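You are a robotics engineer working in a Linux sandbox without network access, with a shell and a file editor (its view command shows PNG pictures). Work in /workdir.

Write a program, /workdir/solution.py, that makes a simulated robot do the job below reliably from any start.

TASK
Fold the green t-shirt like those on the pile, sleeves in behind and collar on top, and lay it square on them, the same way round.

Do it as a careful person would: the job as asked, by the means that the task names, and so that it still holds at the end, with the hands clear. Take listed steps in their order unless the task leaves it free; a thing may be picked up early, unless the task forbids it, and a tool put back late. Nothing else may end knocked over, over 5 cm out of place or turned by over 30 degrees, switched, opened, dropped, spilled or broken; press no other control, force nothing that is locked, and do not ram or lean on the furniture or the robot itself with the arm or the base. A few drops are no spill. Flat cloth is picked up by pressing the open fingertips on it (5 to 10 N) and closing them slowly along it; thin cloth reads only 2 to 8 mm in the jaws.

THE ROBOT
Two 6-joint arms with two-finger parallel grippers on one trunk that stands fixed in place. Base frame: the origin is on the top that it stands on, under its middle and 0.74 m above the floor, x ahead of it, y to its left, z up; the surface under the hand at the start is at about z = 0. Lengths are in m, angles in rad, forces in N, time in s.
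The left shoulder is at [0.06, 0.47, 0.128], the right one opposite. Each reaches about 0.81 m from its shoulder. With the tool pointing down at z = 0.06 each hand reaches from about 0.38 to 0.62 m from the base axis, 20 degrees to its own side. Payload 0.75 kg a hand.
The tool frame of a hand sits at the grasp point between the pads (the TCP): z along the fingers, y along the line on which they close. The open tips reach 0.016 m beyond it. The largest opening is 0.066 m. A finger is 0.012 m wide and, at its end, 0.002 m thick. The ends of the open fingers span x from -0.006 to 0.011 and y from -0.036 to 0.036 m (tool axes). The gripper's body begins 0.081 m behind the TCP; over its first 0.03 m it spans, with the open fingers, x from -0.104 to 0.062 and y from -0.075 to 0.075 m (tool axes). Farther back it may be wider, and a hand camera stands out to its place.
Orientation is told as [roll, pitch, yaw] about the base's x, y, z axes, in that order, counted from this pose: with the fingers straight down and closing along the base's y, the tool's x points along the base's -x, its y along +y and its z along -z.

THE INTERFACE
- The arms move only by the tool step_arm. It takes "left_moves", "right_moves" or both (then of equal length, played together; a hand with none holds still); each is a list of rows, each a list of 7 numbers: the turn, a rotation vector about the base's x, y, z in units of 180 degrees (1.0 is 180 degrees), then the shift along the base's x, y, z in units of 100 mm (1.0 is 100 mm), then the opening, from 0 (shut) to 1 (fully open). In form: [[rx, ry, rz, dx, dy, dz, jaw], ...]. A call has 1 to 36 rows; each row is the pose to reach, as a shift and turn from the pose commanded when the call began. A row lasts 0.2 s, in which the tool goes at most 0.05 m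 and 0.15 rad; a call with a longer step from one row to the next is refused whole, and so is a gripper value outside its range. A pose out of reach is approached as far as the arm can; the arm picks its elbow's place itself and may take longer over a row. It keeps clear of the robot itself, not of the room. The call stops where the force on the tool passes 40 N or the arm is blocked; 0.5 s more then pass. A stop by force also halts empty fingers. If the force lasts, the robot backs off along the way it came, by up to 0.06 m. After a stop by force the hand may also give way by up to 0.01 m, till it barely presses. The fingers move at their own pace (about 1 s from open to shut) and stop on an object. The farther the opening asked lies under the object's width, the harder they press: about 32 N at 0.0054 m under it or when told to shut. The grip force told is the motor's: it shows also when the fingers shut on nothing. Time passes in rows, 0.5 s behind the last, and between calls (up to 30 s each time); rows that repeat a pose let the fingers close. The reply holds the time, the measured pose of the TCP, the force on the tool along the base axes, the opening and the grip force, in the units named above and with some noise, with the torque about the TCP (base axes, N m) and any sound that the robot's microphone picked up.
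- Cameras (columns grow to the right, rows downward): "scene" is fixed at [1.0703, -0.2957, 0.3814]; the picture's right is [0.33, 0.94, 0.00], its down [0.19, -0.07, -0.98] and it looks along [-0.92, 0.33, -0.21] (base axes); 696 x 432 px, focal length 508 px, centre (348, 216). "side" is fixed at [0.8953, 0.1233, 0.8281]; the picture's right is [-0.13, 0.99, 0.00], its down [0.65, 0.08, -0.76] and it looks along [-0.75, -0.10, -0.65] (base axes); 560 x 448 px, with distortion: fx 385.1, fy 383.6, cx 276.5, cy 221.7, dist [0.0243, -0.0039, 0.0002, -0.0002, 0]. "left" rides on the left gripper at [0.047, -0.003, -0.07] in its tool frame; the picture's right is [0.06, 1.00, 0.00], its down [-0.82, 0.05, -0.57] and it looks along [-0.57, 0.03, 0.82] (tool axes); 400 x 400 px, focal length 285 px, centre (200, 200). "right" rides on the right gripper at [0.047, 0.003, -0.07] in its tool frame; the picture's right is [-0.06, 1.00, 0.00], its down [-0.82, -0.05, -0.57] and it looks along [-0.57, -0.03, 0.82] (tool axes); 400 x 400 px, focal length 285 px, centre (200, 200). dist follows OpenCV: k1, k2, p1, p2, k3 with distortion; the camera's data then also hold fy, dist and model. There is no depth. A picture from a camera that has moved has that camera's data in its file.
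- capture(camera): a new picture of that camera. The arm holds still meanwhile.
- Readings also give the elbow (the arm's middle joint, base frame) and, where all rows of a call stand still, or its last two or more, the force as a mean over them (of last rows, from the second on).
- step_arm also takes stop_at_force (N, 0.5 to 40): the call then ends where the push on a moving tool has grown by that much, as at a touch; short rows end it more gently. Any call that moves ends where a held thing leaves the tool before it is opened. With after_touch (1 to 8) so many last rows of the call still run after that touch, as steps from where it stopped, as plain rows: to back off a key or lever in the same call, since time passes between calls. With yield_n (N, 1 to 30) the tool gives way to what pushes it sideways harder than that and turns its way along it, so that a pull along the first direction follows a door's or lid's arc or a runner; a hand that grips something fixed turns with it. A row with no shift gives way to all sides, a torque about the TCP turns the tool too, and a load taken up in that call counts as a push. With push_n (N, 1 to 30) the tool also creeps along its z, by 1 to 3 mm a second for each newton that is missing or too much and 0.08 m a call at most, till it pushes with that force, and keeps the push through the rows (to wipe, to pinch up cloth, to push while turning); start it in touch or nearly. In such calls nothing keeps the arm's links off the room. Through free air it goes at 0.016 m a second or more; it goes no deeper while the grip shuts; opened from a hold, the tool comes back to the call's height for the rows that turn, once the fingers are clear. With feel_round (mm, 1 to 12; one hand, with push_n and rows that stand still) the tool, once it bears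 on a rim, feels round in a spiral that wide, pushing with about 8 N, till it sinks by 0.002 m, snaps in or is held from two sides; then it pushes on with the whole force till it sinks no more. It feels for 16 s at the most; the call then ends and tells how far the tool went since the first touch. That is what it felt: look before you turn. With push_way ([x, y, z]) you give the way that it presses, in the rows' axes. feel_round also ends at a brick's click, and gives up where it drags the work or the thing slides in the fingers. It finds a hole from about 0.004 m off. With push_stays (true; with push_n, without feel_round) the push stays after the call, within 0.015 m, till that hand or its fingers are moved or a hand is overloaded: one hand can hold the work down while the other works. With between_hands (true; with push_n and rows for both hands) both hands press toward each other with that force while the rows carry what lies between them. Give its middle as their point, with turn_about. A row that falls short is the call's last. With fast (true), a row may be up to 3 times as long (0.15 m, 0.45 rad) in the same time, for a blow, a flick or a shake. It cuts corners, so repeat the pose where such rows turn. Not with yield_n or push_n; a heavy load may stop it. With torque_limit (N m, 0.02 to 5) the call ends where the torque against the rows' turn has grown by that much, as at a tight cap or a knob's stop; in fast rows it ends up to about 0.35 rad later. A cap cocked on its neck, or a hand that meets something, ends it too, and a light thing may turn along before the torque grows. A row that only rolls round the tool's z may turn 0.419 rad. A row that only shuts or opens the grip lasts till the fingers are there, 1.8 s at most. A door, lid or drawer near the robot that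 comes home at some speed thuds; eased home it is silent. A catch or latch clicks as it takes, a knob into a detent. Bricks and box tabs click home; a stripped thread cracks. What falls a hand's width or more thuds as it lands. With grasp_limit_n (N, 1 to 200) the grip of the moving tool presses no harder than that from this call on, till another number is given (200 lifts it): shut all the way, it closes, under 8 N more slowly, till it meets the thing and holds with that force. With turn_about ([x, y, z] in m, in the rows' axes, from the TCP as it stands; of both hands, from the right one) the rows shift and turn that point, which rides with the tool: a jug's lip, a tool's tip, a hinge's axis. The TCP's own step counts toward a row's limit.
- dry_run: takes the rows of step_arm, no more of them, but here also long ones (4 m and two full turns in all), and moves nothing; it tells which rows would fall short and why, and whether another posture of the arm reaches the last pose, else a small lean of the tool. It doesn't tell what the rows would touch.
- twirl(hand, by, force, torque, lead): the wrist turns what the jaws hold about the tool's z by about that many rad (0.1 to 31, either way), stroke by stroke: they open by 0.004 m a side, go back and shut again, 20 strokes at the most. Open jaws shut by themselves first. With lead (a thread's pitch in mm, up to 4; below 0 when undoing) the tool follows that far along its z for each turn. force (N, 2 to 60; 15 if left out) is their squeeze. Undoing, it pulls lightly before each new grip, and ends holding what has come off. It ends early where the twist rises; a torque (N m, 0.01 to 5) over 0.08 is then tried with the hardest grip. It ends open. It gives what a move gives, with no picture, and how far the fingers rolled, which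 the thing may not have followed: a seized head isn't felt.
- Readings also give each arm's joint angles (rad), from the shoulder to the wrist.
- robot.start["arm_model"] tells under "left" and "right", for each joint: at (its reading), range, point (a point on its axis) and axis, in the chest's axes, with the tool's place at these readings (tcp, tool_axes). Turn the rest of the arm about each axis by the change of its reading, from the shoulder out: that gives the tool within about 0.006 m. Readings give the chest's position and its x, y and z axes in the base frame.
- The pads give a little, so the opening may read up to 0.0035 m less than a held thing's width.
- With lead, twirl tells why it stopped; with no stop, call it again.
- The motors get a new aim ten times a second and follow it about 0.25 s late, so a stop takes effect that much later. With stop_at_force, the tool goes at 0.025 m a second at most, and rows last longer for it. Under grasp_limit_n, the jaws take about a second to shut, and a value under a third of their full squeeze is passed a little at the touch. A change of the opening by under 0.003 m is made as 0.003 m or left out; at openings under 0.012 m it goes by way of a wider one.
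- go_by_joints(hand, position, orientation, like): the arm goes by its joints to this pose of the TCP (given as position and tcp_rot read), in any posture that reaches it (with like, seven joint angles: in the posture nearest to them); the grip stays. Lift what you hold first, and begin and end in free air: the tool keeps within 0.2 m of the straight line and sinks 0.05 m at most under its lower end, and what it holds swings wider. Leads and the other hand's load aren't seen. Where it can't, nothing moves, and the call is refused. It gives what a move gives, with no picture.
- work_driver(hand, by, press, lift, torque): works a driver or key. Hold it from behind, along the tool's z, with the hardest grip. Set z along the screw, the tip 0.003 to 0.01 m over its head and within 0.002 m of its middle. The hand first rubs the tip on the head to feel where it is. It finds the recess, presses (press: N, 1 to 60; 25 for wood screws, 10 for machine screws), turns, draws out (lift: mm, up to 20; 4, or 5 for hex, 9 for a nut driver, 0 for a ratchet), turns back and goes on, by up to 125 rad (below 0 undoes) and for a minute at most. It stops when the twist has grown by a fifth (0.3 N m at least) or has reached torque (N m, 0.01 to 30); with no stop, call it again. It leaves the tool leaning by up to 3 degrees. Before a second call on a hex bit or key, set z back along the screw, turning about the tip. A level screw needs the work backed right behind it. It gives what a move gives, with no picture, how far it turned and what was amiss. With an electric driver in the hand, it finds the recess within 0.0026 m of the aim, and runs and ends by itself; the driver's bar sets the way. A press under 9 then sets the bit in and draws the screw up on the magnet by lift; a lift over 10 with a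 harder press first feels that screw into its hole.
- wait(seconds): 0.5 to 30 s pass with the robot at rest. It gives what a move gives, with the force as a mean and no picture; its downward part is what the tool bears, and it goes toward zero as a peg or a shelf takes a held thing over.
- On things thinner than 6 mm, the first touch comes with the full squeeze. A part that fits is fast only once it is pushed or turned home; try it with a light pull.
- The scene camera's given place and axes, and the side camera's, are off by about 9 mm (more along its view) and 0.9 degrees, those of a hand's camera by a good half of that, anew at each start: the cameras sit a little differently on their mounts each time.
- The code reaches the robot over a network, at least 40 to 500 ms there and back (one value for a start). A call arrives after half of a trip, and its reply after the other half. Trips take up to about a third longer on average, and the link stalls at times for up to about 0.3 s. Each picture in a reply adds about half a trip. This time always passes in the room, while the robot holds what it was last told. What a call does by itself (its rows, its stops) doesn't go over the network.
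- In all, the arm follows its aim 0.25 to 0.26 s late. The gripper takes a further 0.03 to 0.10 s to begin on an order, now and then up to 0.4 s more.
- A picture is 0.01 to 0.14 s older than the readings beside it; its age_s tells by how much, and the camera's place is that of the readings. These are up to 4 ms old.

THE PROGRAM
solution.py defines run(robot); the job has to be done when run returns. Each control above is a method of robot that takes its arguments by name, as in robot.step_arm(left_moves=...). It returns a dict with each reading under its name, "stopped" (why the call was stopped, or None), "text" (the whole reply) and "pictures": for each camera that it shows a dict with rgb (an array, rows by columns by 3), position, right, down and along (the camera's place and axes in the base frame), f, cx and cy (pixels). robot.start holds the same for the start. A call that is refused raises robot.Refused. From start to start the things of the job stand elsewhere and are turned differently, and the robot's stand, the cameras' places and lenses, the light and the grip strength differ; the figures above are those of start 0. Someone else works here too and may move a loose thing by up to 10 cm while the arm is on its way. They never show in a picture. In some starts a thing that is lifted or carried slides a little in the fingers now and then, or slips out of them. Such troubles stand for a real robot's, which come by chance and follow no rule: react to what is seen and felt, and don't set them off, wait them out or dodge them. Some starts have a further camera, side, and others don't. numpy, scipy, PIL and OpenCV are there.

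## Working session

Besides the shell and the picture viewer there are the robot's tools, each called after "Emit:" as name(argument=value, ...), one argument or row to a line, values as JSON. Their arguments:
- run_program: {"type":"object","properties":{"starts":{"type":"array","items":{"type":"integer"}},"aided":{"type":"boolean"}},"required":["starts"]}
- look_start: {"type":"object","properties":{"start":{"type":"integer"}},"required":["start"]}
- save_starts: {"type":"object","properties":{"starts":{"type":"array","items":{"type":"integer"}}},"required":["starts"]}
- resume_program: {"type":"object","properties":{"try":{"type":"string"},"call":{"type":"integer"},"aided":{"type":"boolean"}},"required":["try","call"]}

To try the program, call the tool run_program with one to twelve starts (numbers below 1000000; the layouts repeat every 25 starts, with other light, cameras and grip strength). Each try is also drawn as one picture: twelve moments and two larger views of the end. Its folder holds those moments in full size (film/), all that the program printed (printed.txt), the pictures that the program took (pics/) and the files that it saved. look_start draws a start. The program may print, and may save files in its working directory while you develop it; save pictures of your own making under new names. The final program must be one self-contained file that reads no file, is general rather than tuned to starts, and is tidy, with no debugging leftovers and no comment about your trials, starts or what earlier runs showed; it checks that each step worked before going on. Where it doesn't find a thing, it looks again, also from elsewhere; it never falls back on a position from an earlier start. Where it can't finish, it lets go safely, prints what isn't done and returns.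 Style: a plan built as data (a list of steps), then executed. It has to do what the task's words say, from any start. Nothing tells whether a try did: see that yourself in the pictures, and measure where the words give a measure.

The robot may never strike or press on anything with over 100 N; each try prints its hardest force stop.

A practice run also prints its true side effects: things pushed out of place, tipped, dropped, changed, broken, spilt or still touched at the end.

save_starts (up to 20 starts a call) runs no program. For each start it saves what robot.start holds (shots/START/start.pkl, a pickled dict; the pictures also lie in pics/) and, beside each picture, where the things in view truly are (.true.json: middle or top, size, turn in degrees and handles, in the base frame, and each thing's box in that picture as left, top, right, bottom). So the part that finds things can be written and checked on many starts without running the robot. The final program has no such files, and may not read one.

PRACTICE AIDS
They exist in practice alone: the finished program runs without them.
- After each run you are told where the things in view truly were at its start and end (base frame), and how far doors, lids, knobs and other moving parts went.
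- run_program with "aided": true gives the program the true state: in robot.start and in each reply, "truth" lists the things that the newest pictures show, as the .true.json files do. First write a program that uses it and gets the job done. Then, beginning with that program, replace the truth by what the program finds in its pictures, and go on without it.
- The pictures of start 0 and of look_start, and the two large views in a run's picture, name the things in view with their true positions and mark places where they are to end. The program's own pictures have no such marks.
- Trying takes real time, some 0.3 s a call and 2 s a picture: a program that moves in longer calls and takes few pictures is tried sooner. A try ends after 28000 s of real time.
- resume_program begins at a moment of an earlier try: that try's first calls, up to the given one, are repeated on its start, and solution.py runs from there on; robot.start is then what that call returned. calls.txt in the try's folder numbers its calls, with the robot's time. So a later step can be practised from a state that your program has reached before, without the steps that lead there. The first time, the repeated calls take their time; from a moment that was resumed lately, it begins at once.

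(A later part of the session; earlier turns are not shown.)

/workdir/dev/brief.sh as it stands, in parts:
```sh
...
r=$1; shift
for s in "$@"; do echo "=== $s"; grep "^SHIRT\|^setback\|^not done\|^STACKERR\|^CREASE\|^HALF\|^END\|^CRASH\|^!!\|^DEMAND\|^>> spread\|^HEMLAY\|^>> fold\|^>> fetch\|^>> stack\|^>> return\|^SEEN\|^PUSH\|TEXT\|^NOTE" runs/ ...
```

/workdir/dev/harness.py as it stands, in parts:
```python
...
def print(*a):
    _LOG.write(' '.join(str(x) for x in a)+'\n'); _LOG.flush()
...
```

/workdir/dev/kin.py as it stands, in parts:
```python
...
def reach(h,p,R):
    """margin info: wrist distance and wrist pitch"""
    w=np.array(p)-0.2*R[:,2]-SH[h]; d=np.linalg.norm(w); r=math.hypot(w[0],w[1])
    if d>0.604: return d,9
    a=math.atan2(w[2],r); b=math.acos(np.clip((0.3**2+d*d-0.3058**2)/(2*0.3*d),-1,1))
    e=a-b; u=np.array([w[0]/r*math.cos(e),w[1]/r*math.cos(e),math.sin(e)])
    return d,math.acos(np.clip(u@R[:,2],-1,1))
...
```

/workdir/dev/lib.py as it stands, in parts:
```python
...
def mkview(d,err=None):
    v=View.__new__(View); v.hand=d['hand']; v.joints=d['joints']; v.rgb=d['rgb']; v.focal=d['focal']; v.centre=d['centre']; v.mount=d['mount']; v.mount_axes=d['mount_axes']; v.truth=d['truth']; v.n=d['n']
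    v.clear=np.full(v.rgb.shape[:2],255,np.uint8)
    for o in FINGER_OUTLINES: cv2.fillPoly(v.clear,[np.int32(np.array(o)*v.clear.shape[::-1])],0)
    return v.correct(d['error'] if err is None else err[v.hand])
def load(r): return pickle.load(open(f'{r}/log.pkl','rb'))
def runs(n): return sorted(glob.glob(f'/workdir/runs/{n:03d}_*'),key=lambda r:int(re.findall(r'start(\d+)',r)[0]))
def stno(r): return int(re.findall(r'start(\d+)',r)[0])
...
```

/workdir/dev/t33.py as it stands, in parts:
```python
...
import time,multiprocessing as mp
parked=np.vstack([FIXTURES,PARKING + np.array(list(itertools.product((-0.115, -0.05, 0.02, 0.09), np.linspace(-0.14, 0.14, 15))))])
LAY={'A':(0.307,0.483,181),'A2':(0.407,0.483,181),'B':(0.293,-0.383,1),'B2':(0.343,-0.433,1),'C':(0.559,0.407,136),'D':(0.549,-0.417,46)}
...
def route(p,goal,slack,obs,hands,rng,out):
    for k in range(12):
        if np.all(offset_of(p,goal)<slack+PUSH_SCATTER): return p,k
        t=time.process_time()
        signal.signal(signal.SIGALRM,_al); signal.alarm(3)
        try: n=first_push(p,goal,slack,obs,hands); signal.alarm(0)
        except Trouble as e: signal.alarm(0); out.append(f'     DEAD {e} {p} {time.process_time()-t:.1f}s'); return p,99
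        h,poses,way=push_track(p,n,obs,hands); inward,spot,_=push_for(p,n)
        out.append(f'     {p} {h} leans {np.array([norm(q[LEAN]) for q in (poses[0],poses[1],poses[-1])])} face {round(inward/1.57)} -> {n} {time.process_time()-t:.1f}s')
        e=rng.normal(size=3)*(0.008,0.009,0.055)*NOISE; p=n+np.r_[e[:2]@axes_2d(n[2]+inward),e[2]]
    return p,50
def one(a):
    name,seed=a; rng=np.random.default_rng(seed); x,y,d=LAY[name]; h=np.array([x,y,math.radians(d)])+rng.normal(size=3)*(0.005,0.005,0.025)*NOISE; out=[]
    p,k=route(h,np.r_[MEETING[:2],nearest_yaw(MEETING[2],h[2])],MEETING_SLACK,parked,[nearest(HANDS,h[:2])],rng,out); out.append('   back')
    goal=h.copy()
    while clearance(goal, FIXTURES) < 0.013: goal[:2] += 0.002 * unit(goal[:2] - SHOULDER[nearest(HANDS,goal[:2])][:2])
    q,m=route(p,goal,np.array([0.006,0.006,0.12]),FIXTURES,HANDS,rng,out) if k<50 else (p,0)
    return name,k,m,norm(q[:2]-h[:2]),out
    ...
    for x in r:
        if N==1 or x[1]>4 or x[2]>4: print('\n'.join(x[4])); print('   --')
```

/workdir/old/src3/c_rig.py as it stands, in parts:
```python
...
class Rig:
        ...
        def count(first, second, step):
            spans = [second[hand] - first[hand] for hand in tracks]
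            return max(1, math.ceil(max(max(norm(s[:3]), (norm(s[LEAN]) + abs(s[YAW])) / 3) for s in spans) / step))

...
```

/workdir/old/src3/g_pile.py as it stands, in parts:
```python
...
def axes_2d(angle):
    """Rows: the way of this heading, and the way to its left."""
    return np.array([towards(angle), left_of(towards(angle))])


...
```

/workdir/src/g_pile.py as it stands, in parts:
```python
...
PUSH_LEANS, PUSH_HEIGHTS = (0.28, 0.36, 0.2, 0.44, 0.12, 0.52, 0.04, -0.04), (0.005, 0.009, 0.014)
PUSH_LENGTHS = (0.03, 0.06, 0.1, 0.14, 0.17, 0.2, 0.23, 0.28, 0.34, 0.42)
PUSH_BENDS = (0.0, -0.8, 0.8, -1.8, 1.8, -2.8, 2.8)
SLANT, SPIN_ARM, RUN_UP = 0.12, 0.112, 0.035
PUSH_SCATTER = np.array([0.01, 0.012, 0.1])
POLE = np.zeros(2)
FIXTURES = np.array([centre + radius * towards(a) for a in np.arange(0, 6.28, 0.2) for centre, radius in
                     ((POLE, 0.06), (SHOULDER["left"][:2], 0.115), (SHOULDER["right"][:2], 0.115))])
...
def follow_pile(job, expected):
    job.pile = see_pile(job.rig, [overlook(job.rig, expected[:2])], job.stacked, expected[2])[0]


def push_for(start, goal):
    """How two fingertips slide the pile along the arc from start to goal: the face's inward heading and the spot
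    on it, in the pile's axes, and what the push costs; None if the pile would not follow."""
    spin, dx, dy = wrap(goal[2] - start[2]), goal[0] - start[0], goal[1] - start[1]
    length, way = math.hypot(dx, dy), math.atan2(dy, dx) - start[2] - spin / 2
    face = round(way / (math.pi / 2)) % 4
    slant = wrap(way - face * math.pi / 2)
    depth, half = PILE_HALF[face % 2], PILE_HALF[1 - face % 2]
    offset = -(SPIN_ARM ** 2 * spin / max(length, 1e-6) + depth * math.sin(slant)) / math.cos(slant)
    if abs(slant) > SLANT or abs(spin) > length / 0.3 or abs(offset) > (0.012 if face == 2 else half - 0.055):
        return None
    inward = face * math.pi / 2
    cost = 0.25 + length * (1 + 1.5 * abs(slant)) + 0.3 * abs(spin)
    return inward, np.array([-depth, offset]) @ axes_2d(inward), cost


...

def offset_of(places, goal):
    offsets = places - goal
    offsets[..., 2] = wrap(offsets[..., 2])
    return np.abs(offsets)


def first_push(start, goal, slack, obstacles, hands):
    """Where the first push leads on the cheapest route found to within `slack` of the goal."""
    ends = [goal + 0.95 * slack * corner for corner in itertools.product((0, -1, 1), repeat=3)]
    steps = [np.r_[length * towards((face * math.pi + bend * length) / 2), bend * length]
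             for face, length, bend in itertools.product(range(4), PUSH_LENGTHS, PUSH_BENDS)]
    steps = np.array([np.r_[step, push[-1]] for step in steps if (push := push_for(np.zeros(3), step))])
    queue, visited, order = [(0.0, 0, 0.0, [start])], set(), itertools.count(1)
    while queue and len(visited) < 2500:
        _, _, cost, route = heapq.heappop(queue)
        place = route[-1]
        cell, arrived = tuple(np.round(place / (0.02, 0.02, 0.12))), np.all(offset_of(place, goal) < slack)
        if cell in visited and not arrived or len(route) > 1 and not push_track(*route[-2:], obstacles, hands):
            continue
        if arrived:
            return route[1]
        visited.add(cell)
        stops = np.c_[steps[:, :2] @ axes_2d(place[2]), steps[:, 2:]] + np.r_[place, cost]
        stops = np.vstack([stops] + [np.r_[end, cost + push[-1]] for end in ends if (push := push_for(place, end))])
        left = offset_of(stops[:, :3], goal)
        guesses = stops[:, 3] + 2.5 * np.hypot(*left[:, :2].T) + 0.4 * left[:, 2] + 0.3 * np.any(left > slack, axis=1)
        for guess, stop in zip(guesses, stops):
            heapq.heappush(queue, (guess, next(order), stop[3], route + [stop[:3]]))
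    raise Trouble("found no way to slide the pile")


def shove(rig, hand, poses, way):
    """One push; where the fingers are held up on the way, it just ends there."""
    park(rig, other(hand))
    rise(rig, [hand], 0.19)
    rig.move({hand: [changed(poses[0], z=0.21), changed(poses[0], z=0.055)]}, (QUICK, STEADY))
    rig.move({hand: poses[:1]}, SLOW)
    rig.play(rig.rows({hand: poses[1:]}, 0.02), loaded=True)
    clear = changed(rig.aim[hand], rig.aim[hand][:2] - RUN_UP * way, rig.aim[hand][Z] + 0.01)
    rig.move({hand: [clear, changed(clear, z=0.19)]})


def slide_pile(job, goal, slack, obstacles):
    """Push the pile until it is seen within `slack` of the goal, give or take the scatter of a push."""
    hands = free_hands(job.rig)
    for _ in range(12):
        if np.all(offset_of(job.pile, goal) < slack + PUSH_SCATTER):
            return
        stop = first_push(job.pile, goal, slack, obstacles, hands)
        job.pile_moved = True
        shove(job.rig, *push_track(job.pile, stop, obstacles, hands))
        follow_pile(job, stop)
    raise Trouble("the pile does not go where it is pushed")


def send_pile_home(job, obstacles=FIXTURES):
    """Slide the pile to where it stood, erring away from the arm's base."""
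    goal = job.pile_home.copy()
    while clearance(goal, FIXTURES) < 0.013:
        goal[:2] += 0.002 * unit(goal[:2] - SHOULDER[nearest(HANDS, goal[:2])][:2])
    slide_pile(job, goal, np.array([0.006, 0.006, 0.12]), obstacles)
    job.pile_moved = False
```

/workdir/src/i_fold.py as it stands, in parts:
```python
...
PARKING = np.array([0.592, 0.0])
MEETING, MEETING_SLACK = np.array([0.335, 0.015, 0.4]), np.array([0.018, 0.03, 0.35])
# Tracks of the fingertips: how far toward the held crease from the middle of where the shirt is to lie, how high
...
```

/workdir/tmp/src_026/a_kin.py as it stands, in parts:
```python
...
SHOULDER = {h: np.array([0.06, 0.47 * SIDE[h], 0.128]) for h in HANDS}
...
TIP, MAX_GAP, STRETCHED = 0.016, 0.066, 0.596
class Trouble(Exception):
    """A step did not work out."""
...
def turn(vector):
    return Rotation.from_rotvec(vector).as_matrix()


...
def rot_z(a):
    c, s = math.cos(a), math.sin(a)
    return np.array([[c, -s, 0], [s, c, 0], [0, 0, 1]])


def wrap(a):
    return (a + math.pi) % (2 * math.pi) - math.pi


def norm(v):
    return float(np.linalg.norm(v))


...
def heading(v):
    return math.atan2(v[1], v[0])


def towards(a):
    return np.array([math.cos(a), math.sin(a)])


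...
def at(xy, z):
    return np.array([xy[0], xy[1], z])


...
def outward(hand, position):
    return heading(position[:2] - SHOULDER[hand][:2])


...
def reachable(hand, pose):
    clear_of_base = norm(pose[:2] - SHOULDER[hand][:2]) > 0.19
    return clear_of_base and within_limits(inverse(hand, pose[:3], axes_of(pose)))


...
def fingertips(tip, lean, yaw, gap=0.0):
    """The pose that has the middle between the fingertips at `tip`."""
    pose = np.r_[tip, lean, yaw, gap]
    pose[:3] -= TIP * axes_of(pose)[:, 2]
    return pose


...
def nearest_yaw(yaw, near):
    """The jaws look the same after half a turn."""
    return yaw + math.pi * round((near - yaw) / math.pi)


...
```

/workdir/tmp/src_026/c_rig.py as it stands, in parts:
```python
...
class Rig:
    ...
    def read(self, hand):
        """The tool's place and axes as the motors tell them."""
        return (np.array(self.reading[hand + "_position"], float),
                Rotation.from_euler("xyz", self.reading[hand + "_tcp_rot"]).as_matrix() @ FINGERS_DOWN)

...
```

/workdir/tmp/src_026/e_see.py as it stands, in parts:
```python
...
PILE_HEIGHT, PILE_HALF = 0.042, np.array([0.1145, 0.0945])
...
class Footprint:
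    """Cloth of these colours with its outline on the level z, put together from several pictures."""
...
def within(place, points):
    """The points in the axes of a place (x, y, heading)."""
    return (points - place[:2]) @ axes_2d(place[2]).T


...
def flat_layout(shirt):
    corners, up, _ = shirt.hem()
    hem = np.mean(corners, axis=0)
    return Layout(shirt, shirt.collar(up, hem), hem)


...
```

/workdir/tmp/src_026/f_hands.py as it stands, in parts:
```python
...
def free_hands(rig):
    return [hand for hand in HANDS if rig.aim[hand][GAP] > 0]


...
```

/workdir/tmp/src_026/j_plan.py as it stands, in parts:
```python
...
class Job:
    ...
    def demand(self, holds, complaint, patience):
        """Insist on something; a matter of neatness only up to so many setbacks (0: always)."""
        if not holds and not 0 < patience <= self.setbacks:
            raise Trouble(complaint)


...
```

```bash
cd /workdir && grep -h -A0 "^PARCEL" runs/026_start*/log.txt | grep "array(\[0\.[56]" | sed 's/np.float64//g; s/array//g' | cut -c1-200
python - <<'E'
s=open('src/g_pile.py').read()
head=s[:s.index('PUSH_LENGTHS')]
see=s[s.index('POLE = np.zeros(2)'):s.index('def push_for')]
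new=head+'''PUSH_LENGTHS = (0.03, 0.06, 0.1, 0.14, 0.17, 0.2, 0.23, 0.28, 0.34, 0.42)
PUSH_BENDS = (0.0, -0.6, 0.6, -1.3, 1.3, -2.1, 2.1, -3.0, 3.0)
SPIN_ARM, RUN_UP, PUSH_SCATTER = 0.112, 0.035, np.array([0.014, 0.018, 0.12])
# A push on the face with this inward heading (in the pile's axes), along an arc of this chord and this turn.
Push = namedtuple("Push", "inward length spin")
'''+see+'''def push_spot(push):
    """Where on its face two fingertips make the pile follow that arc, in the pile's axes; None if nowhere."""
    face, offset = round(push.inward / (math.pi / 2)) % 4, -SPIN_ARM ** 2 * push.spin / push.length
    if abs(offset) > (0.012 if face == 2 else 0.042):  # the collar end has the collar in the way
        return None
    return np.array([-PILE_HALF[face % 2], offset]) @ axes_2d(push.inward)


def pushed(place, push, share=1.0):
    """The place after that share of the push."""
    chord = push.length * share * np.sinc(share * push.spin / math.tau) / np.sinc(push.spin / math.tau)
    return place + np.r_[chord * towards(place[2] + push.inward + share * push.spin / 2), share * push.spin]


def push_to(place, xy):
    way = heading(xy - place[:2]) - place[2]
    inward = round(way / (math.pi / 2)) * math.pi / 2
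    return Push(inward, max(norm(xy - place[:2]), 1e-6), 2 * (way - inward))


def clearance(place, obstacles):
    return (np.abs(within(place, obstacles)) - PILE_HALF).max(1).min()


def push_pose(hand, xy, z, way, yaw):
    """Open fingers that lean that way with their front edge at xy, if the hand gets there with its body clear."""
    if norm(xy - SHOULDER[hand][:2]) < 0.7:
        for lean in PUSH_LEANS:
            pose = fingertips(at(xy + 0.04 * (lean - PUSH_LEANS[0]) * way, z), lean * way, yaw, MAX_GAP)
            if (lean < 0.4 or towards(yaw) @ way > 0) and reachable(hand, pose):
                return pose
    return None


def push_track(start, push, obstacles, hands):
    """The hand, the poses (with a run-up) and the last direction of a push; None if it is blocked or out of reach."""
    places = [pushed(start, push, share) for share in np.r_[0.0, np.linspace(0, 1, 3 + int(push.length / 0.05))]]
    ways = np.array([place[2] + push.inward for place in places])
    tips = [place[:2] + push_spot(push) @ axes_2d(place[2]) for place in places]
    tips[0] = tips[0] - RUN_UP * towards(ways[0])
    if (min(clearance(place, obstacles) for place in places) < min(0.01, clearance(start, obstacles) - 0.002)
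            or np.linalg.norm(obstacles - tips[0], axis=1).min() < 0.05 or min(norm(tip - POLE) for tip in tips) < 0.16):
        return None
    heights = np.r_[PUSH_HEIGHTS[0], np.linspace(*PUSH_HEIGHTS[1:], len(tips) - 1)]
    for hand in sorted(hands, key=lambda h: norm(tips[0] - SHOULDER[h][:2])):
        yaws = ways - ways[0] + nearest_yaw(ways[0], outward(hand, (tips[0] + tips[-1]) / 2))
        poses = [push_pose(hand, *stop) for stop in zip(tips, heights, map(towards, ways), yaws)]
        if all(pose is not None for pose in poses):
            return hand, poses, towards(ways[-1])
    return None


def offset_of(place, goal):
    return np.abs(np.r_[place[:2] - goal[:2], wrap(place[2] - goal[2])])


def first_push(start, goal, slack, obstacles, hands):
    """The first push on the cheapest route found to within `slack` of the goal, or None."""
    ends = [goal[:2] + 0.95 * slack[:2] * corner for corner in itertools.product((0, -0.5, 0.5, -1, 1), (0, -1, 1))]
    steps = [Push(face * math.pi / 2, length, bend * length)
             for face, length, bend in itertools.product(range(4), PUSH_LENGTHS, PUSH_BENDS)]
    queue, visited, order = [(0.0, 0, 0.0, start, start, [])], set(), itertools.count(1)
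    while queue and len(visited) < 1200:
        _, _, cost, before, place, route = heapq.heappop(queue)
        cell, arrived = tuple(np.round(place / (0.02, 0.02, 0.1))), np.all(offset_of(place, goal) < slack)
        if cell in visited and not arrived or route and not push_track(before, route[-1], obstacles, hands):
            continue
        if arrived:
            return route[0]
        visited.add(cell)
        for push in [push_to(place, end) for end in ends] + steps:
            if push_spot(push) is not None:
                stop, spent = pushed(place, push), cost + 0.25 + push.length + 0.3 * abs(push.spin)
                left = offset_of(stop, goal)
                to_come = 2.5 * norm(left[:2]) + 0.4 * left[2] + 0.3 * np.any(left > slack)
                heapq.heappush(queue, (spent + to_come, next(order), spent, place, stop, route + [push]))
    return None


'''+s[s.index('def shove'):s.index('def slide_pile')]+'''def slide_pile(job, goal, slack, obstacles):
    """Push the pile until it is seen within `slack` of the goal, give or take the scatter of a push."""
    hands = free_hands(job.rig)
    for pushes in range(12):
        scatters = ((offset_of(job.pile, goal) - slack) / PUSH_SCATTER).max()
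        push = first_push(job.pile, goal, slack, obstacles, hands) if scatters > 1 + 0.05 * pushes else None
        if push is None:
            return job.demand(scatters < 1.7, "found no way to slide the pile", 0)
        job.pile_moved = True
        shove(job.rig, *push_track(job.pile, push, obstacles, hands))
        follow_pile(job, pushed(job.pile, push))
    raise Trouble("the pile does not go where it is pushed")


'''+s[s.index('def send_pile_home'):]
new=new.replace('np.array([0.006, 0.006, 0.12]), obstacles)','np.array([0.005, 0.003, 0.14]), obstacles)')
open('src/g_pile.py','w').write(new)
s=open('src/i_fold.py').read()
s=s.replace('np.array([0.335, 0.015, 0.4]), np.array([0.018, 0.03, 0.35])','np.array([0.326, 0.015, 0.36]), np.array([0.012, 0.03, 0.32])')
s=s.replace('(-0.115, -0.05, 0.02, 0.09), np.linspace(-0.14, 0.14, 15)','(-0.105, -0.04, 0.025, 0.09), np.linspace(-0.125, 0.125, 15)')
open('src/i_fold.py','w').write(s)
s=open('dev/t33.py').read()
s=s.replace('(-0.115, -0.05, 0.02, 0.09), np.linspace(-0.14, 0.14, 15)','(-0.105, -0.04, 0.025, 0.09), np.linspace(-0.125, 0.125, 15)')
s=s.replace("if np.all(offset_of(p,goal)<slack+PUSH_SCATTER): return p,k","sc=((offset_of(p,goal)-slack)/PUSH_SCATTER).max()\n        if sc<1+0.05*k: return p,k")
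s=s.replace("return p,99\n","return p,(99 if sc>1.7 else k)\n        if n is None: out.append(f'  NONE {p}'); return p,(98 if sc>1.7 else k)\n")
s=s.replace("inward,spot,_=push_for(p,n)","inward=n.inward; L=n.length; n=pushed(p,n)").replace("(0.008,0.009,0.055)","(0.007,0.005+0.015*L,0.05)").replace("[0.006,0.006,0.12]","[0.005,0.003,0.14]")
open('dev/t33.py','w').write(s)
E
export OMP_NUM_THREADS=1 OPENBLAS_NUM_THREADS=1; time timeout 100 python dev/t33.py 1;  time timeout 150 python dev/t33.py 16 | cut -c1-220 | head -120
```

```text
A fetch [1] back [2] err [0.006]
     [0.307 0.483 3.159] left leans [0.28 0.28 0.28] face -3 -> [0.326 0.015 3.205] 0.0s
   back
     [0.326 0.015 3.205] right leans [0.28 0.28 0.52] face 3 -> [0.311 0.245 3.205] 0.1s
     [0.311 0.245 3.205] left leans [0.28 0.28 0.28] face -1 -> [0.302 0.48  3.155] 0.0s
   --
A2 fetch [2] back [2] err [0.005]
     [0.407 0.483 3.159] left leans [0.28 0.28 0.28] face 1 -> [0.361 0.207 2.795] 0.3s
     [0.361 0.207 2.795] left leans [0.28 0.28 0.28] face -3 -> [0.332 0.015 3.184] 0.0s
   back
     [0.332 0.015 3.184] right leans [0.28 0.28 0.52] face 3 -> [0.356 0.244 2.885] 0.7s
     [0.356 0.244 2.885] left leans [0.28 0.28 0.28] face -1 -> [0.402 0.483 3.02 ] 0.0s
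   --
B fetch [2] back [3] err [0.011]
     [ 0.293 -0.383  0.017] right leans [0.28 0.28 0.28] face 1 -> [ 0.322 -0.044 -0.187] 0.1s
     [ 0.322 -0.044 -0.187] right leans [0.28 0.28 0.28] face 1 -> [0.326 0.043 0.089] 0.0s
   back
     [0.326 0.043 0.089] left leans [0.28 0.28 0.52] face 3 -> [ 0.351 -0.235  0.089] 0.2s
     [ 0.351 -0.235  0.089] right leans [0.28 0.28 0.28] face 3 -> [ 0.357 -0.375  0.005] 0.0s
     [ 0.357 -0.375  0.005] right leans [0.28 0.28 0.28] face -2 -> [ 0.302 -0.377  0.046] 0.0s
   --
B2 fetch [1] back [2] err [0.006]
     [ 0.343 -0.433  0.017] right leans [0.28 0.28 0.28] face 1 -> [0.326 0.015 0.058] 0.0s
   back
     [0.326 0.015 0.058] left leans [0.28 0.28 0.36] face 3 -> [ 0.339 -0.215  0.058] 0.1s
     [ 0.339 -0.215  0.058] right leans [0.28 0.28 0.28] face -1 -> [ 0.348 -0.43   0.019] 0.0s
   --
C fetch [3] back [2] err [0.005]
     [0.559 0.407 2.374] left leans [0.04 0.12 0.28] face 1 -> [0.429 0.255 2.494] 0.4s
     [0.429 0.255 2.494] left leans [0.28 0.28 0.28] face 1 -> [0.371 0.174 2.554] 0.1s
     [0.371 0.174 2.554] left leans [0.28 0.28 0.28] face -3 -> [ 0.32  -0.013  3.2  ] 0.0s
   back
     [ 0.32  -0.013  3.2  ] right leans [0.28 0.28 0.44] face 3 -> [0.385 0.207 2.51 ] 0.1s
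     [0.385 0.207 2.51 ] left leans [0.28 0.28 0.28] face -1 -> [0.554 0.407 2.37 ] 0.0s
   --
D fetch [3] back [2] err [0.]
     [ 0.549 -0.417  0.803] right leans [0.04 0.2  0.28] face 1 -> [ 0.365 -0.206  0.635] 0.1s
     [ 0.365 -0.206  0.635] right leans [0.28 0.28 0.28] face 1 -> [ 0.268 -0.031  0.375] 0.0s
     [ 0.268 -0.031  0.375] right leans [0.28 0.28 0.28] face 0 -> [ 0.323 -0.008  0.411] 0.0s
   back
     [ 0.323 -0.008  0.411] left leans [0.28 0.28 0.52] face 3 -> [ 0.415 -0.219  0.411] 0.2s
     [ 0.415 -0.219  0.411] right leans [0.28 0.28 0.28] face -1 -> [ 0.549 -0.417  0.778] 0.0s
   --
A fetch [1, 1, 1, 1, 1, 1, 1, 1, 2, 1, 1, 1, 1, 1, 1, 1] back [2, 2, 2, 3, 2, 2, 2, 2, 2, 2, 2, 2, 3, 2, 5, 2] err [0.01  0.005 0.006 0.004 0.003 0.012 0.006 0.008 0.02  0.019 0.011 0.019 0.014 0.004 0.016 0.012]
     [0.31  0.478 3.12 ] left leans [0.28 0.28 0.28] face -3 -> [0.326 0.015 3.23 ] 0.0s
   back
     [0.32  0.035 3.293] right leans [0.28 0.28 0.52] face 3 -> [0.301 0.264 3.155] 0.1s
     [0.297 0.264 3.206] left leans [0.28 0.28 0.28] face -1 -> [0.306 0.475 2.992] 0.0s
     [0.283 0.472 2.948] left leans [0.28 0.28 0.28] face 3 -> [0.308 0.641 3.05 ] 0.6s
     [0.287 0.645 3.044] left leans [0.28 0.28 0.28] face 2 -> [0.317 0.643 3.062] 0.0s
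     [0.318 0.64  3.079] left leans [0.28 0.28 0.28] face -3 -> [0.31  0.478 3.116] 0.0s
   --
A2 fetch [2, 2, 99, 2, 3, 2, 2, 2, 2, 2, 2, 2, 4, 3, 2, 2] back [2, 3, 0, 3, 4, 5, 2, 4, 2, 4, 2, 2, 2, 3, 5, 2] err [0.016 0.004 0.404 0.003 0.005 0.005 0.008 0.014 0.014 0.008 0.004 0.006 0.01  0.01  0.006 0.002]
     [0.408 0.48  3.149] left leans [0.28 0.28 0.28] face 1 -> [0.359 0.205 2.785] 0.3s
     [0.381 0.215 2.842] left leans [0.28 0.28 0.28] face 1 -> [0.345 0.08  2.926] 0.2s
     DEAD slow [0.351 0.081 2.94 ] 3.0s
   back
   --
     [0.403 0.476 3.153] left leans [0.28 0.28 0.28] face 1 -> [0.355 0.2   2.789] 0.3s
     [0.364 0.194 2.794] left leans [0.28 0.28 0.28] face -3 -> [0.337 0.015 3.192] 0.0s
   back
     [0.331 0.019 3.229] right leans [0.28 0.28 0.28] face 3 -> [0.34  0.218 2.969] 1.0s
     [0.339 0.23  2.908] left leans [0.28 0.28 0.28] face 3 -> [0.387 0.393 2.806] 0.2s
     [0.374 0.391 2.816] left leans [0.28 0.28 0.28] face 3 -> [0.399 0.529 3.11 ] 0.1s
     [0.399 0.516 3.051] left leans [0.28 0.28 0.28] face 3 -> [0.4   0.546 3.141] 0.1s
     [0.403 0.542 3.106] left leans [0.28 0.28 0.28] face -3 -> [0.401 0.476 3.111] 0.0s
   --
     [0.41  0.478 3.12 ] left leans [0.28 0.28 0.28] face 1 -> [0.354 0.204 2.756] 0.4s
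     [0.358 0.224 2.818] left leans [0.28 0.28 0.28] face -3 -> [0.332 0.015 3.21 ] 0.0s
   back
     [0.336 0.015 3.261] right leans [0.28 0.28 0.52] face 3 -> [0.364 0.243 2.778] 1.5s
     [0.341 0.246 2.735] left leans [0.28 0.28 0.28] face -1 -> [0.408 0.478 2.984] 0.0s
     [0.385 0.484 2.978] left leans [0.28 0.28 0.28] face 3 -> [0.39  0.514 2.978] 0.3s
     [0.393 0.514 2.995] left leans [0.36 0.28 0.28] face 2 -> [0.423 0.51  3.013] 0.3s
     [0.407 0.509 3.098] left leans [0.28 0.28 0.28] face 1 -> [0.406 0.479 3.116] 0.0s
   --
B fetch [2, 3, 2, 2, 5, 2, 1, 3, 99, 2, 2, 2, 99, 2, 2, 3] back [3, 3, 3, 2, 5, 3, 2, 3, 0, 2, 3, 2, 0, 3, 3, 2] err [0.009 0.012 0.013 0.005 0.024 0.019 0.028 0.02  0.336 0.036 0.026 0.009 0.347 0.002 0.013 0.022]
     [ 0.29  -0.384  0.059] right leans [0.28 0.28 0.28] face 1 -> [ 0.278 -0.184  0.059] 0.5s
     [ 0.291 -0.179  0.059] right leans [0.28 0.28 0.28] face 1 -> [ 0.262 -0.042  0.353] 0.1s
     [ 0.263 -0.046  0.272] right leans [0.28 0.28 0.28] face 1 -> [ 0.254 -0.018  0.335] 0.1s
     [ 0.252 -0.016  0.414] right leans [0.28 0.28 0.28] face 0 -> [ 0.279 -0.004  0.477] 0.0s
     [ 0.28  -0.     0.403] right leans [0.28 0.28 0.28] face 0 -> [0.307 0.012 0.442] 0.0s
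   back
     [0.326 0.01  0.497] left leans [0.28 0.28 0.28] face 3 -> [ 0.379 -0.152  0.14 ] 0.6s
     [ 0.372 -0.151  0.107] right leans [0.28 0.28 0.28] face 3 -> [ 0.381 -0.38  -0.031] 0.1s
     [ 0.384 -0.376 -0.037] right leans [0.36 0.28 0.28] face 0 -> [ 0.414 -0.376  0.002] 0.1s
     [ 0.424 -0.386  0.002] right leans [0.28 0.28 0.28] face 2 -> [ 0.365 -0.387  0.038] 0.1s
     [ 0.371 -0.392 -0.068] right leans [0.28 0.28 0.28] face 2 -> [ 0.311 -0.388 -0.068] 0.7s
   --
     [ 0.284 -0.39  -0.017] right leans [0.28 0.28 0.28] face 1 -> [ 0.325 -0.052 -0.221] 0.2s
     DEAD slow [ 0.347 -0.06  -0.23 ] 3.0s
   back
   --
     [ 0.293 -0.378  0.036] right leans [0.28 0.28 0.28] face 1 -> [ 0.315 -0.039 -0.168] 0.1s
     DEAD slow [ 0.3   -0.031 -0.228] 3.0s
   back
   --
B2 fetch [1, 1, 1, 1, 1, 1, 1, 1, 1, 1, 1, 1, 1, 1, 1, 1] back [2, 2, 2, 3, 2, 2, 2, 2, 2, 2, 4, 2, 2, 2, 9, 2] err [0.012 0.005 0.014 0.01  0.003 0.01  0.006 0.008 0.015 0.02  0.008 0.018 0.008 0.004 0.005 0.016]
     [ 0.346 -0.438 -0.022] right leans [0.28 0.28 0.28] face 1 -> [0.326 0.015 0.112] 0.0s
   back
     [ 0.332 -0.005  0.175] left leans [0.28 0.28 0.52] face 3 -> [ 0.357 -0.234  0.037] 0.1s
     [ 0.361 -0.234  0.088] right leans [0.28 0.28 0.28] face 3 -> [ 0.379 -0.433  0.088] 0.0s
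     [ 0.399 -0.425  0.044] right leans [0.28 0.28 0.28] face 3 -> [ 0.401 -0.485  0.008] 0.6s
     [ 0.417 -0.487  0.002] right leans [0.28 0.28 0.28] face 0 -> [ 0.447 -0.488 -0.016] 0.6s
     [ 0.448 -0.49   0.001] right leans [0.2  0.28 0.28] face 2 -> [ 0.348 -0.49   0.001] 0.0s
     [ 0.363 -0.486  0.086] right leans [0.28 0.28 0.28] face 1 -> [ 0.356 -0.346  0.002] 0.2s
     [ 0.358 -0.345  0.02 ] right leans [0.28 0.28 0.28] face 3 -> [ 0.357 -0.375 -0.07 ] 0.1s
     [ 0.358 -0.378 -0.041] right leans [0.28 0.28 0.28] face 1 -> [ 0.359 -0.348 -0.023] 0.1s
     [ 0.355 -0.359 -0.056] right leans [0.28 0.28 0.28] face -1 -> [ 0.351 -0.435 -0.056] 0.0s
   --
C fetch [4, 6, 3, 6, 2, 3, 6, 2, 2, 2, 2, 3, 3, 99, 99, 2] back [2, 4, 2, 3, 3, 2, 2, 2, 7, 2, 2, 2, 2, 0, 0, 2] err [0.01  0.018 0.005 0.004 0.02  0.012 0.019 0.008 0.015 0.023 0.002 0.011 0.017 0.031 0.398 0.007]
     [0.561 0.411 2.382] left leans [0.04 0.12 0.28] face 1 -> [0.469 0.306 2.466] 0.8s
     [0.479 0.309 2.488] left leans [0.28 0.28 0.28] face 1 -> [0.414 0.233 2.358] 0.1s
     [0.419 0.233 2.376] left leans [0.28 0.28 0.28] face 1 -> [0.38  0.188 2.502] 0.3s
     [0.379 0.186 2.53 ] left leans [0.28 0.28 0.28] face 1 -> [0.334 0.096 2.83 ] 0.2s
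     [0.335 0.102 2.806] left leans [0.04 0.28 0.28] face 3 -> [0.344 0.13  2.896] 0.2s
     [0.344 0.134 2.881] left leans [0.28 0.28 0.28] face -3 -> [0.332 0.015 3.189] 0.0s
   back
     [0.33  0.02  3.189] right leans [0.28 0.28 0.44] face 3 -> [0.38  0.214 2.589] 0.1s
     [0.37  0.218 2.64 ] left leans [0.28 0.28 0.28] face 3 -> [0.525 0.387 2.157] 0.1s
     [0.518 0.363 2.148] left leans [0.2  0.28 0.28] face 1 -> [0.494 0.346 2.238] 0.2s
     [0.497 0.347 2.249] left leans [0.28 0.28 0.28] face -1 -> [0.563 0.408 2.393] 0.0s
   --
     [0.569 0.394 2.384] left leans [0.04 0.2  0.28] face 1 -> [0.55  0.372 2.474] 1.3s
     [0.55  0.376 2.463] left leans [0.04 0.12 0.28] face 1 -> [0.43  0.256 2.242] 0.3s
     [0.439 0.267 2.199] left leans [0.28 0.28 0.28] face 1 -> [0.31  0.076 2.889] 1.1s
     [0.306 0.053 2.871] left leans [0.04 0.12 0.28] face 3 -> [0.321 0.111 2.907] 0.2s
     [0.324 0.109 2.855] left leans [0.12 0.28 0.28] face 3 -> [0.332 0.138 2.945] 0.2s
     [0.329 0.136 2.933] left leans [0.28 0.28 0.28] face -3 -> [0.326 0.015 3.308] 0.0s
   back
     [0.326 0.008 3.31 ] right leans [0.28 0.28 0.28] face 3 -> [0.352 0.206 2.71 ] 0.3s
     [0.353 0.218 2.684] left leans [0.28 0.28 0.28] face 3 -> [0.52  0.443 2.32 ] 0.0s
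     [0.515 0.446 2.417] left leans [0.28 0.28 0.28] face -2 -> [0.569 0.397 2.399] 0.0s
   --
     [0.564 0.416 2.31 ] left leans [0.04 0.12 0.28] face 1 -> [0.523 0.373 2.436] 0.4s
     [0.528 0.37  2.503] left leans [0.28 0.28 0.28] face 1 -> [0.399 0.216 2.383] 0.1s
     [0.405 0.205 2.398] left leans [0.28 0.28 0.28] face 1 -> [0.333 0.084 2.818] 1.5s
     [0.333 0.08  2.764] left leans [0.04 0.12 0.28] face 3 -> [0.343 0.109 2.854] 0.2s
     [0.34  0.104 2.825] left leans [0.04 0.28 0.28] face 3 -> [0.348 0.132 2.915] 0.3s
     [0.343 0.143 3.005] left leans [0.28 0.28 0.28] face -3 -> [0.337 0.015 3.194] 0.0s
   back
     [0.347 0.016 3.149] right leans [0.28 0.28 0.44] face 3 -> [0.405 0.207 2.549] 0.1s
     [0.401 0.203 2.563] left leans [0.28 0.28 0.28] face -1 -> [0.564 0.416 2.413] 0.0s
   --
     [0.55 0.4  2.34] left leans [0.04 0.2  0.28] face 1 -> [0.396 0.229 2.478] 0.2s
     [0.383 0.243 2.468] left leans [0.28 0.28 0.28] face -3 -> [0.315 0.015 3.237] 0.0s
   back
     [0.322 0.022 3.284] right leans [0.28 0.28 0.28] face 3 -> [0.341 0.191 2.774] 0.6s
     [0.339 0.203 2.772] left leans [0.28 0.28 0.28] face 3 -> [0.388 0.289 2.472] 0.4s
     [0.384 0.3   2.439] left leans [0.28 0.28 0.28] face 3 -> [0.532 0.435 2.179] 0.1s
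     [0.536 0.437 2.251] left leans [0.04 0.2  0.28] face 1 -> [0.463 0.369 2.381] 1.8s
     [0.465 0.375 2.399] left leans [0.28 0.28 0.28] face 3 -> [0.533 0.448 2.399] 1.0s
     [0.542 0.442 2.417] left leans [0.04 0.12 0.28] face 1 -> [0.522 0.42  2.378] 0.0s
     [0.521 0.422 2.37 ] left leans [0.28 0.28 0.28] face -2 -> [0.546 0.397 2.34 ] 0.0s
   --
     [0.568 0.392 2.398] left leans [0.04 0.28 0.28] face 1 -> [0.549 0.369 2.488] 1.5s
     DEAD slow [0.554 0.364 2.507] 3.0s
   back
   --
     [0.562 0.402 2.334] left leans [0.04 0.12 0.28] face 1 -> [0.521 0.359 2.412] 0.5s
     [0.533 0.376 2.475] left leans [0.2  0.28 0.28] face 1 -> [0.421 0.248 2.373] 0.2s
     [0.424 0.245 2.424] left leans [0.28 0.28 0.28] face 1 -> [0.386 0.198 2.502] 0.3s
     [0.402 0.194 2.458] left leans [0.28 0.28 0.28] face 1 -> [0.338 0.069 2.878] 1.5s
real	0m1.809s
user	0m2.930s
sys	0m0.089s

real	0m55.925s
user	1m48.988s
sys	0m0.171s
```

```bash
cd /workdir && python - <<'E'
s=open('src/g_pile.py').read()
old=s[s.index('def offset_of'):s.index('def shove')]
new='''def offset_of(places, goal):
    offsets = places - goal
    offsets[..., 2] = wrap(offsets[..., 2])
    return np.abs(offsets)


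def first_push(start, goal, slack, obstacles, hands):
    """The first push on the cheapest route found to within `slack` of the goal, or None."""
    def possible(pushes):
        return [(push, pushed(np.zeros(3), push)) for push in pushes if push_spot(push) is not None]

    ends = [goal[:2] + 0.95 * slack[:2] * corner for corner in itertools.product((0, -0.5, 0.5, -1, 1), (0, -1, 1))]
    steps = possible(Push(face * math.pi / 2, length, bend * length)
                     for face, length, bend in itertools.product(range(4), PUSH_LENGTHS, PUSH_BENDS))
    queue, visited, order = [(0.0, 0, 0.0, start, start, [])], set(), itertools.count(1)
    while queue and len(visited) < 1200:
        _, _, cost, before, place, route = heapq.heappop(queue)
        cell, arrived = tuple(np.round(place / (0.02, 0.02, 0.1))), np.all(offset_of(place, goal) < slack)
        if cell in visited and not arrived or route and not push_track(before, route[-1], obstacles, hands):
            continue
        if arrived:
            return route[0]
        visited.add(cell)
        pushes, moves = zip(*possible(push_to(place, end) for end in ends), *steps)
        stops = place + np.array(moves) @ rot_z(place[2]).T
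        costs, left = cost + 0.25 + np.abs(pushes) @ (0.0, 1.0, 0.3), offset_of(stops, goal)
        guesses = costs + 2.5 * np.hypot(*left[:, :2].T) + 0.4 * left[:, 2] + 0.3 * np.any(left > slack, axis=1)
        for guess, spent, stop, push in zip(guesses, costs, stops, pushes):
            heapq.heappush(queue, (guess, next(order), spent, place, stop, route + [push]))
    return None


'''
s=s.replace(old,new).replace('[0.005, 0.003, 0.14]','[0.008, 0.004, 0.14]')
open('src/g_pile.py','w').write(s)
s=open('src/i_fold.py').read()
s=s.replace('np.array([0.326, 0.015, 0.36]), np.array([0.012, 0.03, 0.32])','np.array([0.324, 0.035, 0.25]), np.array([0.014, 0.02, 0.38])')
open('src/i_fold.py','w').write(s)
s=open('dev/t33.py').read()
s=s.replace("[0.005,0.003,0.14]","[0.008,0.004,0.14]").replace('alarm(3)','alarm(12)').replace('x[1]>4 or x[2]>4','x[1]>5 or x[2]>5')
open('dev/t33.py','w').write(s)
E
export OMP_NUM_THREADS=1 OPENBLAS_NUM_THREADS=1; time timeout 100 python dev/t33.py 1;  time timeout 150 python dev/t33.py 24 | cut -c1-220 | head -120; grep -h "^PARCEL" runs/026_start*/log.txt | sed 's/np.float64//g; s/array//g' | cut -c1-200 | head -5
```

```text
A fetch [1] back [2] err [0.005]
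     [0.307 0.483 3.159] left leans [0.28 0.28 0.28] face -3 -> [0.324 0.035 3.2  ] 0.0s
   back
     [0.324 0.035 3.2  ] right leans [0.28 0.28 0.44] face 3 -> [0.312 0.235 3.2  ] 0.1s
     [0.312 0.235 3.2  ] left leans [0.28 0.28 0.28] face -1 -> [0.303 0.479 3.158] 0.0s
   --
A2 fetch [2] back [2] err [0.008]
     [0.407 0.483 3.159] left leans [0.28 0.28 0.28] face 1 -> [0.338 0.15  2.717] 0.1s
     [0.338 0.15  2.717] left leans [0.28 0.28 0.28] face -3 -> [0.311 0.035 3.096] 0.0s
   back
     [0.311 0.035 3.096] right leans [0.28 0.28 0.36] face 3 -> [0.346 0.232 2.836] 0.3s
     [0.346 0.232 2.836] left leans [0.28 0.28 0.28] face -1 -> [0.399 0.479 3.02 ] 0.0s
   --
B fetch [1] back [2] err [0.018]
     [ 0.293 -0.383  0.017] right leans [0.28 0.28 0.28] face 1 -> [ 0.311  0.035 -0.102] 0.0s
   back
     [ 0.311  0.035 -0.102] left leans [0.28 0.28 0.44] face 3 -> [ 0.306 -0.245  0.066] 0.1s
     [ 0.306 -0.245  0.066] right leans [0.28 0.28 0.28] face -1 -> [ 0.31  -0.376  0.   ] 0.0s
   --
B2 fetch [1] back [2] err [0.008]
     [ 0.343 -0.433  0.017] right leans [0.28 0.28 0.28] face 1 -> [0.324 0.035 0.064] 0.0s
   back
     [0.324 0.035 0.064] left leans [0.28 0.28 0.52] face 3 -> [ 0.342 -0.244  0.064] 0.1s
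     [ 0.342 -0.244  0.064] right leans [0.28 0.28 0.28] face -1 -> [ 0.351 -0.429  0.031] 0.0s
   --
C fetch [3] back [2] err [0.]
     [0.559 0.407 2.374] left leans [0.04 0.12 0.28] face 1 -> [0.429 0.255 2.494] 0.2s
     [0.429 0.255 2.494] left leans [0.28 0.28 0.28] face 1 -> [0.371 0.174 2.554] 0.0s
     [0.371 0.174 2.554] left leans [0.28 0.28 0.28] face -3 -> [0.317 0.016 3.073] 0.0s
   back
     [0.317 0.016 3.073] right leans [0.28 0.28 0.44] face 3 -> [0.389 0.203 2.473] 0.1s
     [0.389 0.203 2.473] left leans [0.28 0.28 0.28] face -1 -> [0.559 0.407 2.425] 0.0s
   --
D fetch [2] back [2] err [0.]
     [ 0.549 -0.417  0.803] right leans [0.04 0.2  0.28] face 1 -> [ 0.395 -0.246  0.665] 0.1s
     [ 0.395 -0.246  0.665] right leans [0.28 0.28 0.28] face 1 -> [ 0.311  0.016 -0.043] 0.0s
   back
     [ 0.311  0.016 -0.043] left leans [0.28 0.28 0.44] face 3 -> [ 0.379 -0.204  0.647] 0.1s
     [ 0.379 -0.204  0.647] right leans [0.28 0.28 0.28] face -1 -> [ 0.549 -0.417  0.698] 0.0s
   --
A fetch [1, 1, 1, 1, 1, 1, 1, 1, 1, 1, 1, 1, 1, 1, 1, 1, 1, 1, 1, 1, 1, 1, 1, 1] back [2, 2, 2, 2, 2, 2, 2, 2, 2, 2, 2, 2, 2, 2, 5, 3, 3, 3, 2, 3, 3, 3, 2, 2] err [0.009 0.004 0.008 0.023 0.003 0.012 0.009 0.006 0.01  0.
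A2 fetch [2, 2, 2, 2, 3, 2, 3, 2, 2, 4, 2, 2, 2, 3, 2, 2, 2, 3, 2, 2, 2, 2, 4, 2] back [2, 4, 3, 2, 4, 2, 2, 2, 4, 2, 3, 7, 3, 4, 4, 4, 2, 3, 3, 2, 4, 3, 2, 2] err [0.017 0.008 0.007 0.005 0.005 0.015 0.015 0.004 0.013 0
     [0.407 0.49  3.19 ] left leans [0.28 0.28 0.28] face 1 -> [0.349 0.155 2.748] 0.0s
     [0.347 0.159 2.721] left leans [0.28 0.28 0.28] face -3 -> [0.317 0.035 3.09 ] 0.0s
   back
     [0.317 0.031 3.127] right leans [0.28 0.28 0.36] face 3 -> [0.346 0.229 2.867] 0.3s
     [0.33  0.22  2.862] left leans [0.28 0.28 0.28] face 3 -> [0.385 0.412 2.862] 0.0s
     [0.388 0.416 2.843] left leans [0.28 0.28 0.28] face 3 -> [0.402 0.515 3.143] 0.0s
     [0.397 0.519 3.133] left leans [0.28 0.28 0.28] face 3 -> [0.397 0.549 3.172] 0.0s
     [0.393 0.547 3.129] left leans [0.28 0.28 0.28] face 3 -> [0.392 0.577 3.192] 0.0s
     [0.391 0.567 3.158] left leans [0.28 0.28 0.28] face 3 -> [0.39  0.597 3.176] 0.0s
     [0.395 0.583 3.153] left leans [0.28 0.28 0.28] face -3 -> [0.4   0.49  3.231] 0.0s
   --
B fetch [1, 1, 99, 1, 1, 1, 1, 1, 1, 1, 1, 1, 1, 1, 1, 1, 2, 1, 1, 1, 1, 1, 1, 1] back [2, 2, 0, 2, 2, 2, 3, 2, 2, 2, 4, 2, 2, 2, 4, 2, 2, 2, 2, 2, 3, 2, 2, 4] err [0.011 0.014 0.433 0.019 0.015 0.014 0.021 0.023 0.026 0
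     [ 0.294 -0.386  0.007] right leans [0.28 0.28 0.28] face 1 -> [ 0.311  0.035 -0.087] 0.0s
     [ 0.289  0.02  -0.03 ] right leans [0.28 0.28 0.28] face 1 -> [0.289 0.05  0.033] 0.0s
     DEAD slow [0.285 0.047 0.048] 11.9s
   back
   --
B2 fetch [1, 1, 1, 1, 1, 1, 1, 1, 1, 1, 1, 1, 1, 1, 1, 1, 1, 1, 1, 1, 1, 1, 1, 1] back [3, 2, 2, 2, 2, 2, 2, 2, 2, 2, 3, 2, 2, 2, 5, 2, 2, 2, 2, 2, 3, 2, 2, 2] err [0.017 0.008 0.018 0.023 0.003 0.01  0.009 0.008 0.015 0
C fetch [3, 3, 3, 3, 2, 2, 3, 2, 3, 2, 2, 3, 3, 8, 3, 2, 2, 3, 2, 2, 2, 3, 3, 3] back [2, 2, 1, 2, 3, 2, 4, 2, 2, 2, 2, 2, 2, 2, 2, 3, 2, 3, 2, 2, 2, 2, 3, 4] err [0.013 0.008 0.006 0.003 0.026 0.019 0.008 0.028 0.004 0.
     [0.568 0.392 2.398] left leans [0.04 0.28 0.28] face 1 -> [0.549 0.369 2.488] 1.1s
     [0.554 0.364 2.507] left leans [0.04 0.12 0.28] face 1 -> [0.517 0.317 2.429] 5.8s
     [0.509 0.307 2.403] left leans [0.28 0.28 0.28] face 3 -> [0.529 0.329 2.34 ] 1.1s
     [0.531 0.333 2.322] left leans [0.04 0.2  0.28] face 1 -> [0.453 0.27  2.192] 0.2s
     [0.458 0.267 2.227] left leans [0.28 0.28 0.28] face 1 -> [0.385 0.198 2.437] 0.0s
     [0.386 0.202 2.347] left leans [0.28 0.28 0.28] face 3 -> [0.406 0.224 2.437] 0.2s
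     [0.415 0.232 2.504] left leans [0.28 0.28 0.28] face 1 -> [0.36  0.148 2.634] 0.0s
     [0.37  0.14  2.711] left leans [0.28 0.28 0.28] face -3 -> [0.337 0.016 3.055] 0.0s
   back
     [0.347 0.013 3.008] right leans [0.28 0.28 0.44] face 3 -> [0.415 0.201 2.588] 0.1s
     [0.429 0.202 2.605] left leans [0.28 0.28 0.28] face -1 -> [0.568 0.392 2.413] 0.0s
   --
D fetch [1, 2, 3, 3, 1, 1, 99, 2, 1, 3, 1, 2, 3, 1, 2, 1, 1, 2, 2, 2, 1, 2, 1, 2] back [2, 2, 2, 3, 2, 2, 0, 4, 3, 3, 2, 2, 3, 2, 2, 2, 2, 2, 3, 2, 2, 3, 2, 2] err [0.01  0.009 0.013 0.009 0.003 0.012 0.504 0.016 0.018 0
     [ 0.554 -0.408  0.739] right leans [0.04 0.12 0.28] face 1 -> [ 0.399 -0.238  0.739] 0.0s
     [ 0.394 -0.245  0.807] right leans [0.28 0.28 0.28] face 1 -> [ 0.305 -0.1    0.297] 0.1s
     [ 0.292 -0.099  0.311] right leans [0.28 0.28 0.28] face 1 -> [ 0.259 -0.005  0.371] 0.0s
     DEAD slow [ 0.256 -0.001  0.317] 12.0s
   back
   --
PARCEL L 0.227 [ 0.591 -0.101 -1.571] box (([ 0.575,  0.012, -1.571]), ([0.113, 0.081]), (0.012597938144330453)) edges [0.067 0.087 0.065 0.103] bee [-0.123  0.   ]
PARCEL L 0.233 [ 0.226 -0.012 -2.963] box (([ 0.343, -0.005, -2.963]), ([0.116, 0.098]), (0.006451545811545473)) edges [0.103 0.083 0.116 0.086] bee [-0.13  0.  ]
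PARCEL L 0.236 [ 0.252 -0.003 -2.911] box (([ 0.37 ,  0.013, -2.911]), ([0.118, 0.09 ]), (0.010144538993761859)) edges [0.094 0.075 0.107 0.081] bee [-0.14  0.  ]
PARCEL L 0.241 [ 0.235  0.005 -2.963] box (([ 0.358,  0.003, -2.963]), ([0.121, 0.091]), (0.013738144688669102)) edges [0.106 0.065 0.128 0.07 ] bee [-0.141 -0.   ]
PARCEL L 0.236 [ 0.237  0.009 -2.911] box (([ 0.359,  0.004, -2.911]), ([0.118, 0.095]), (0.010247519818247702)) edges [0.114 0.062 0.135 0.065] bee [-0.141 -0.   ]
real	0m0.997s
user	0m1.373s
sys	0m0.095s

real	1m28.149s
user	2m50.572s
sys	0m0.119s
```

```bash
cd /workdir && cat > dev/t34.py <<'E'
exec(open('/workdir/dev/lib.py').read())
for r in map(int,sys.argv[1:]):
  for d in runs(r):
    D=load(d); V=D['views']; L=open(d+'/log.txt').read().split('\n'); last=None; prev=None
    for l in L:
        if l.startswith('SHIRT'): prev,last=last,int(re.findall(r'#(\d+)',l)[0])
        if l.startswith('HALF'):
            vs=[mkview(v) for v in V if prev-1<=v['n']<=prev]
            if len(vs)<2: continue
            f=Footprint(vs); lay=flat_layout(f); b=within(lay.place,f.emblem.mean(0)); t=[x for x in vs[-1].truth if 'green' in x['name']][0]
            Lh=float(l.split()[2]); bh=float(re.findall(r'bee \[\s*(\S+)',l)[0])
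            print(stno(d),'flat L %.3f bee'%lay.length,b,'area %.4f'%f.emblem_area,'neck',within(lay.place,np.array(t['neck'][:2])),'| half L',Lh,'bee',bh,'fold-bee %.3f pred %.3f'%(Lh+bh,0.22+b[0]))
E
timeout 200 python dev/t34.py 26
```

```text
100 flat L 0.415 bee [-0.13   0.003] area 0.0036 neck [-0.006 -0.008] | half L 0.234 bee -0.145 fold-bee 0.089 pred 0.090
102 flat L 0.392 bee [-0.144  0.003] area 0.0032 neck [-0.005 -0.003] | half L 0.223 bee -0.147 fold-bee 0.076 pred 0.076
103 flat L 0.411 bee [-0.154 -0.003] area 0.0038 neck [0.006 0.002] | half L 0.219 bee -0.153 fold-bee 0.066 pred 0.066
104 flat L 0.377 bee [-0.117 -0.006] area 0.0033 neck [0.001 0.   ] | half L 0.261 bee -0.148 fold-bee 0.113 pred 0.103
104 flat L 0.419 bee [-0.155 -0.009] area 0.0034 neck [-0.004 -0.002] | half L 0.221 bee -0.153 fold-bee 0.068 pred 0.065
106 flat L 0.373 bee [-0.125 -0.018] area 0.0036 neck [ 0.005 -0.002] | half L 0.223 bee -0.133 fold-bee 0.090 pred 0.095
107 flat L 0.418 bee [-0.158 -0.008] area 0.0035 neck [-0.008  0.007] | half L 0.218 bee -0.155 fold-bee 0.063 pred 0.062
109 flat L 0.388 bee [-0.152 -0.003] area 0.0035 neck [-0.002 -0.005] | half L 0.226 bee -0.153 fold-bee 0.073 pred 0.068
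111 flat L 0.416 bee [-0.156 -0.009] area 0.0032 neck [-0.005  0.003] | half L 0.222 bee -0.156 fold-bee 0.066 pred 0.064
113 flat L 0.382 bee [-0.138  0.018] area 0.0029 neck [-0.008  0.004] | half L 0.228 bee -0.154 fold-bee 0.074 pred 0.082
114 flat L 0.382 bee [-0.146  0.001] area 0.0036 neck [ 0.001 -0.002] | half L 0.222 bee -0.146 fold-bee 0.076 pred 0.074
114 flat L 0.396 bee [-0.13  -0.008] area 0.0035 neck [-0.003 -0.005] | half L 0.233 bee -0.139 fold-bee 0.094 pred 0.090
115 flat L 0.413 bee [-0.138 -0.003] area 0.0033 neck [-0.001 -0.005] | half L 0.222 bee -0.144 fold-bee 0.078 pred 0.082
118 flat L 0.403 bee [-0.148  0.016] area 0.0035 neck [-0.004  0.   ] | half L 0.228 bee -0.149 fold-bee 0.079 pred 0.072
```

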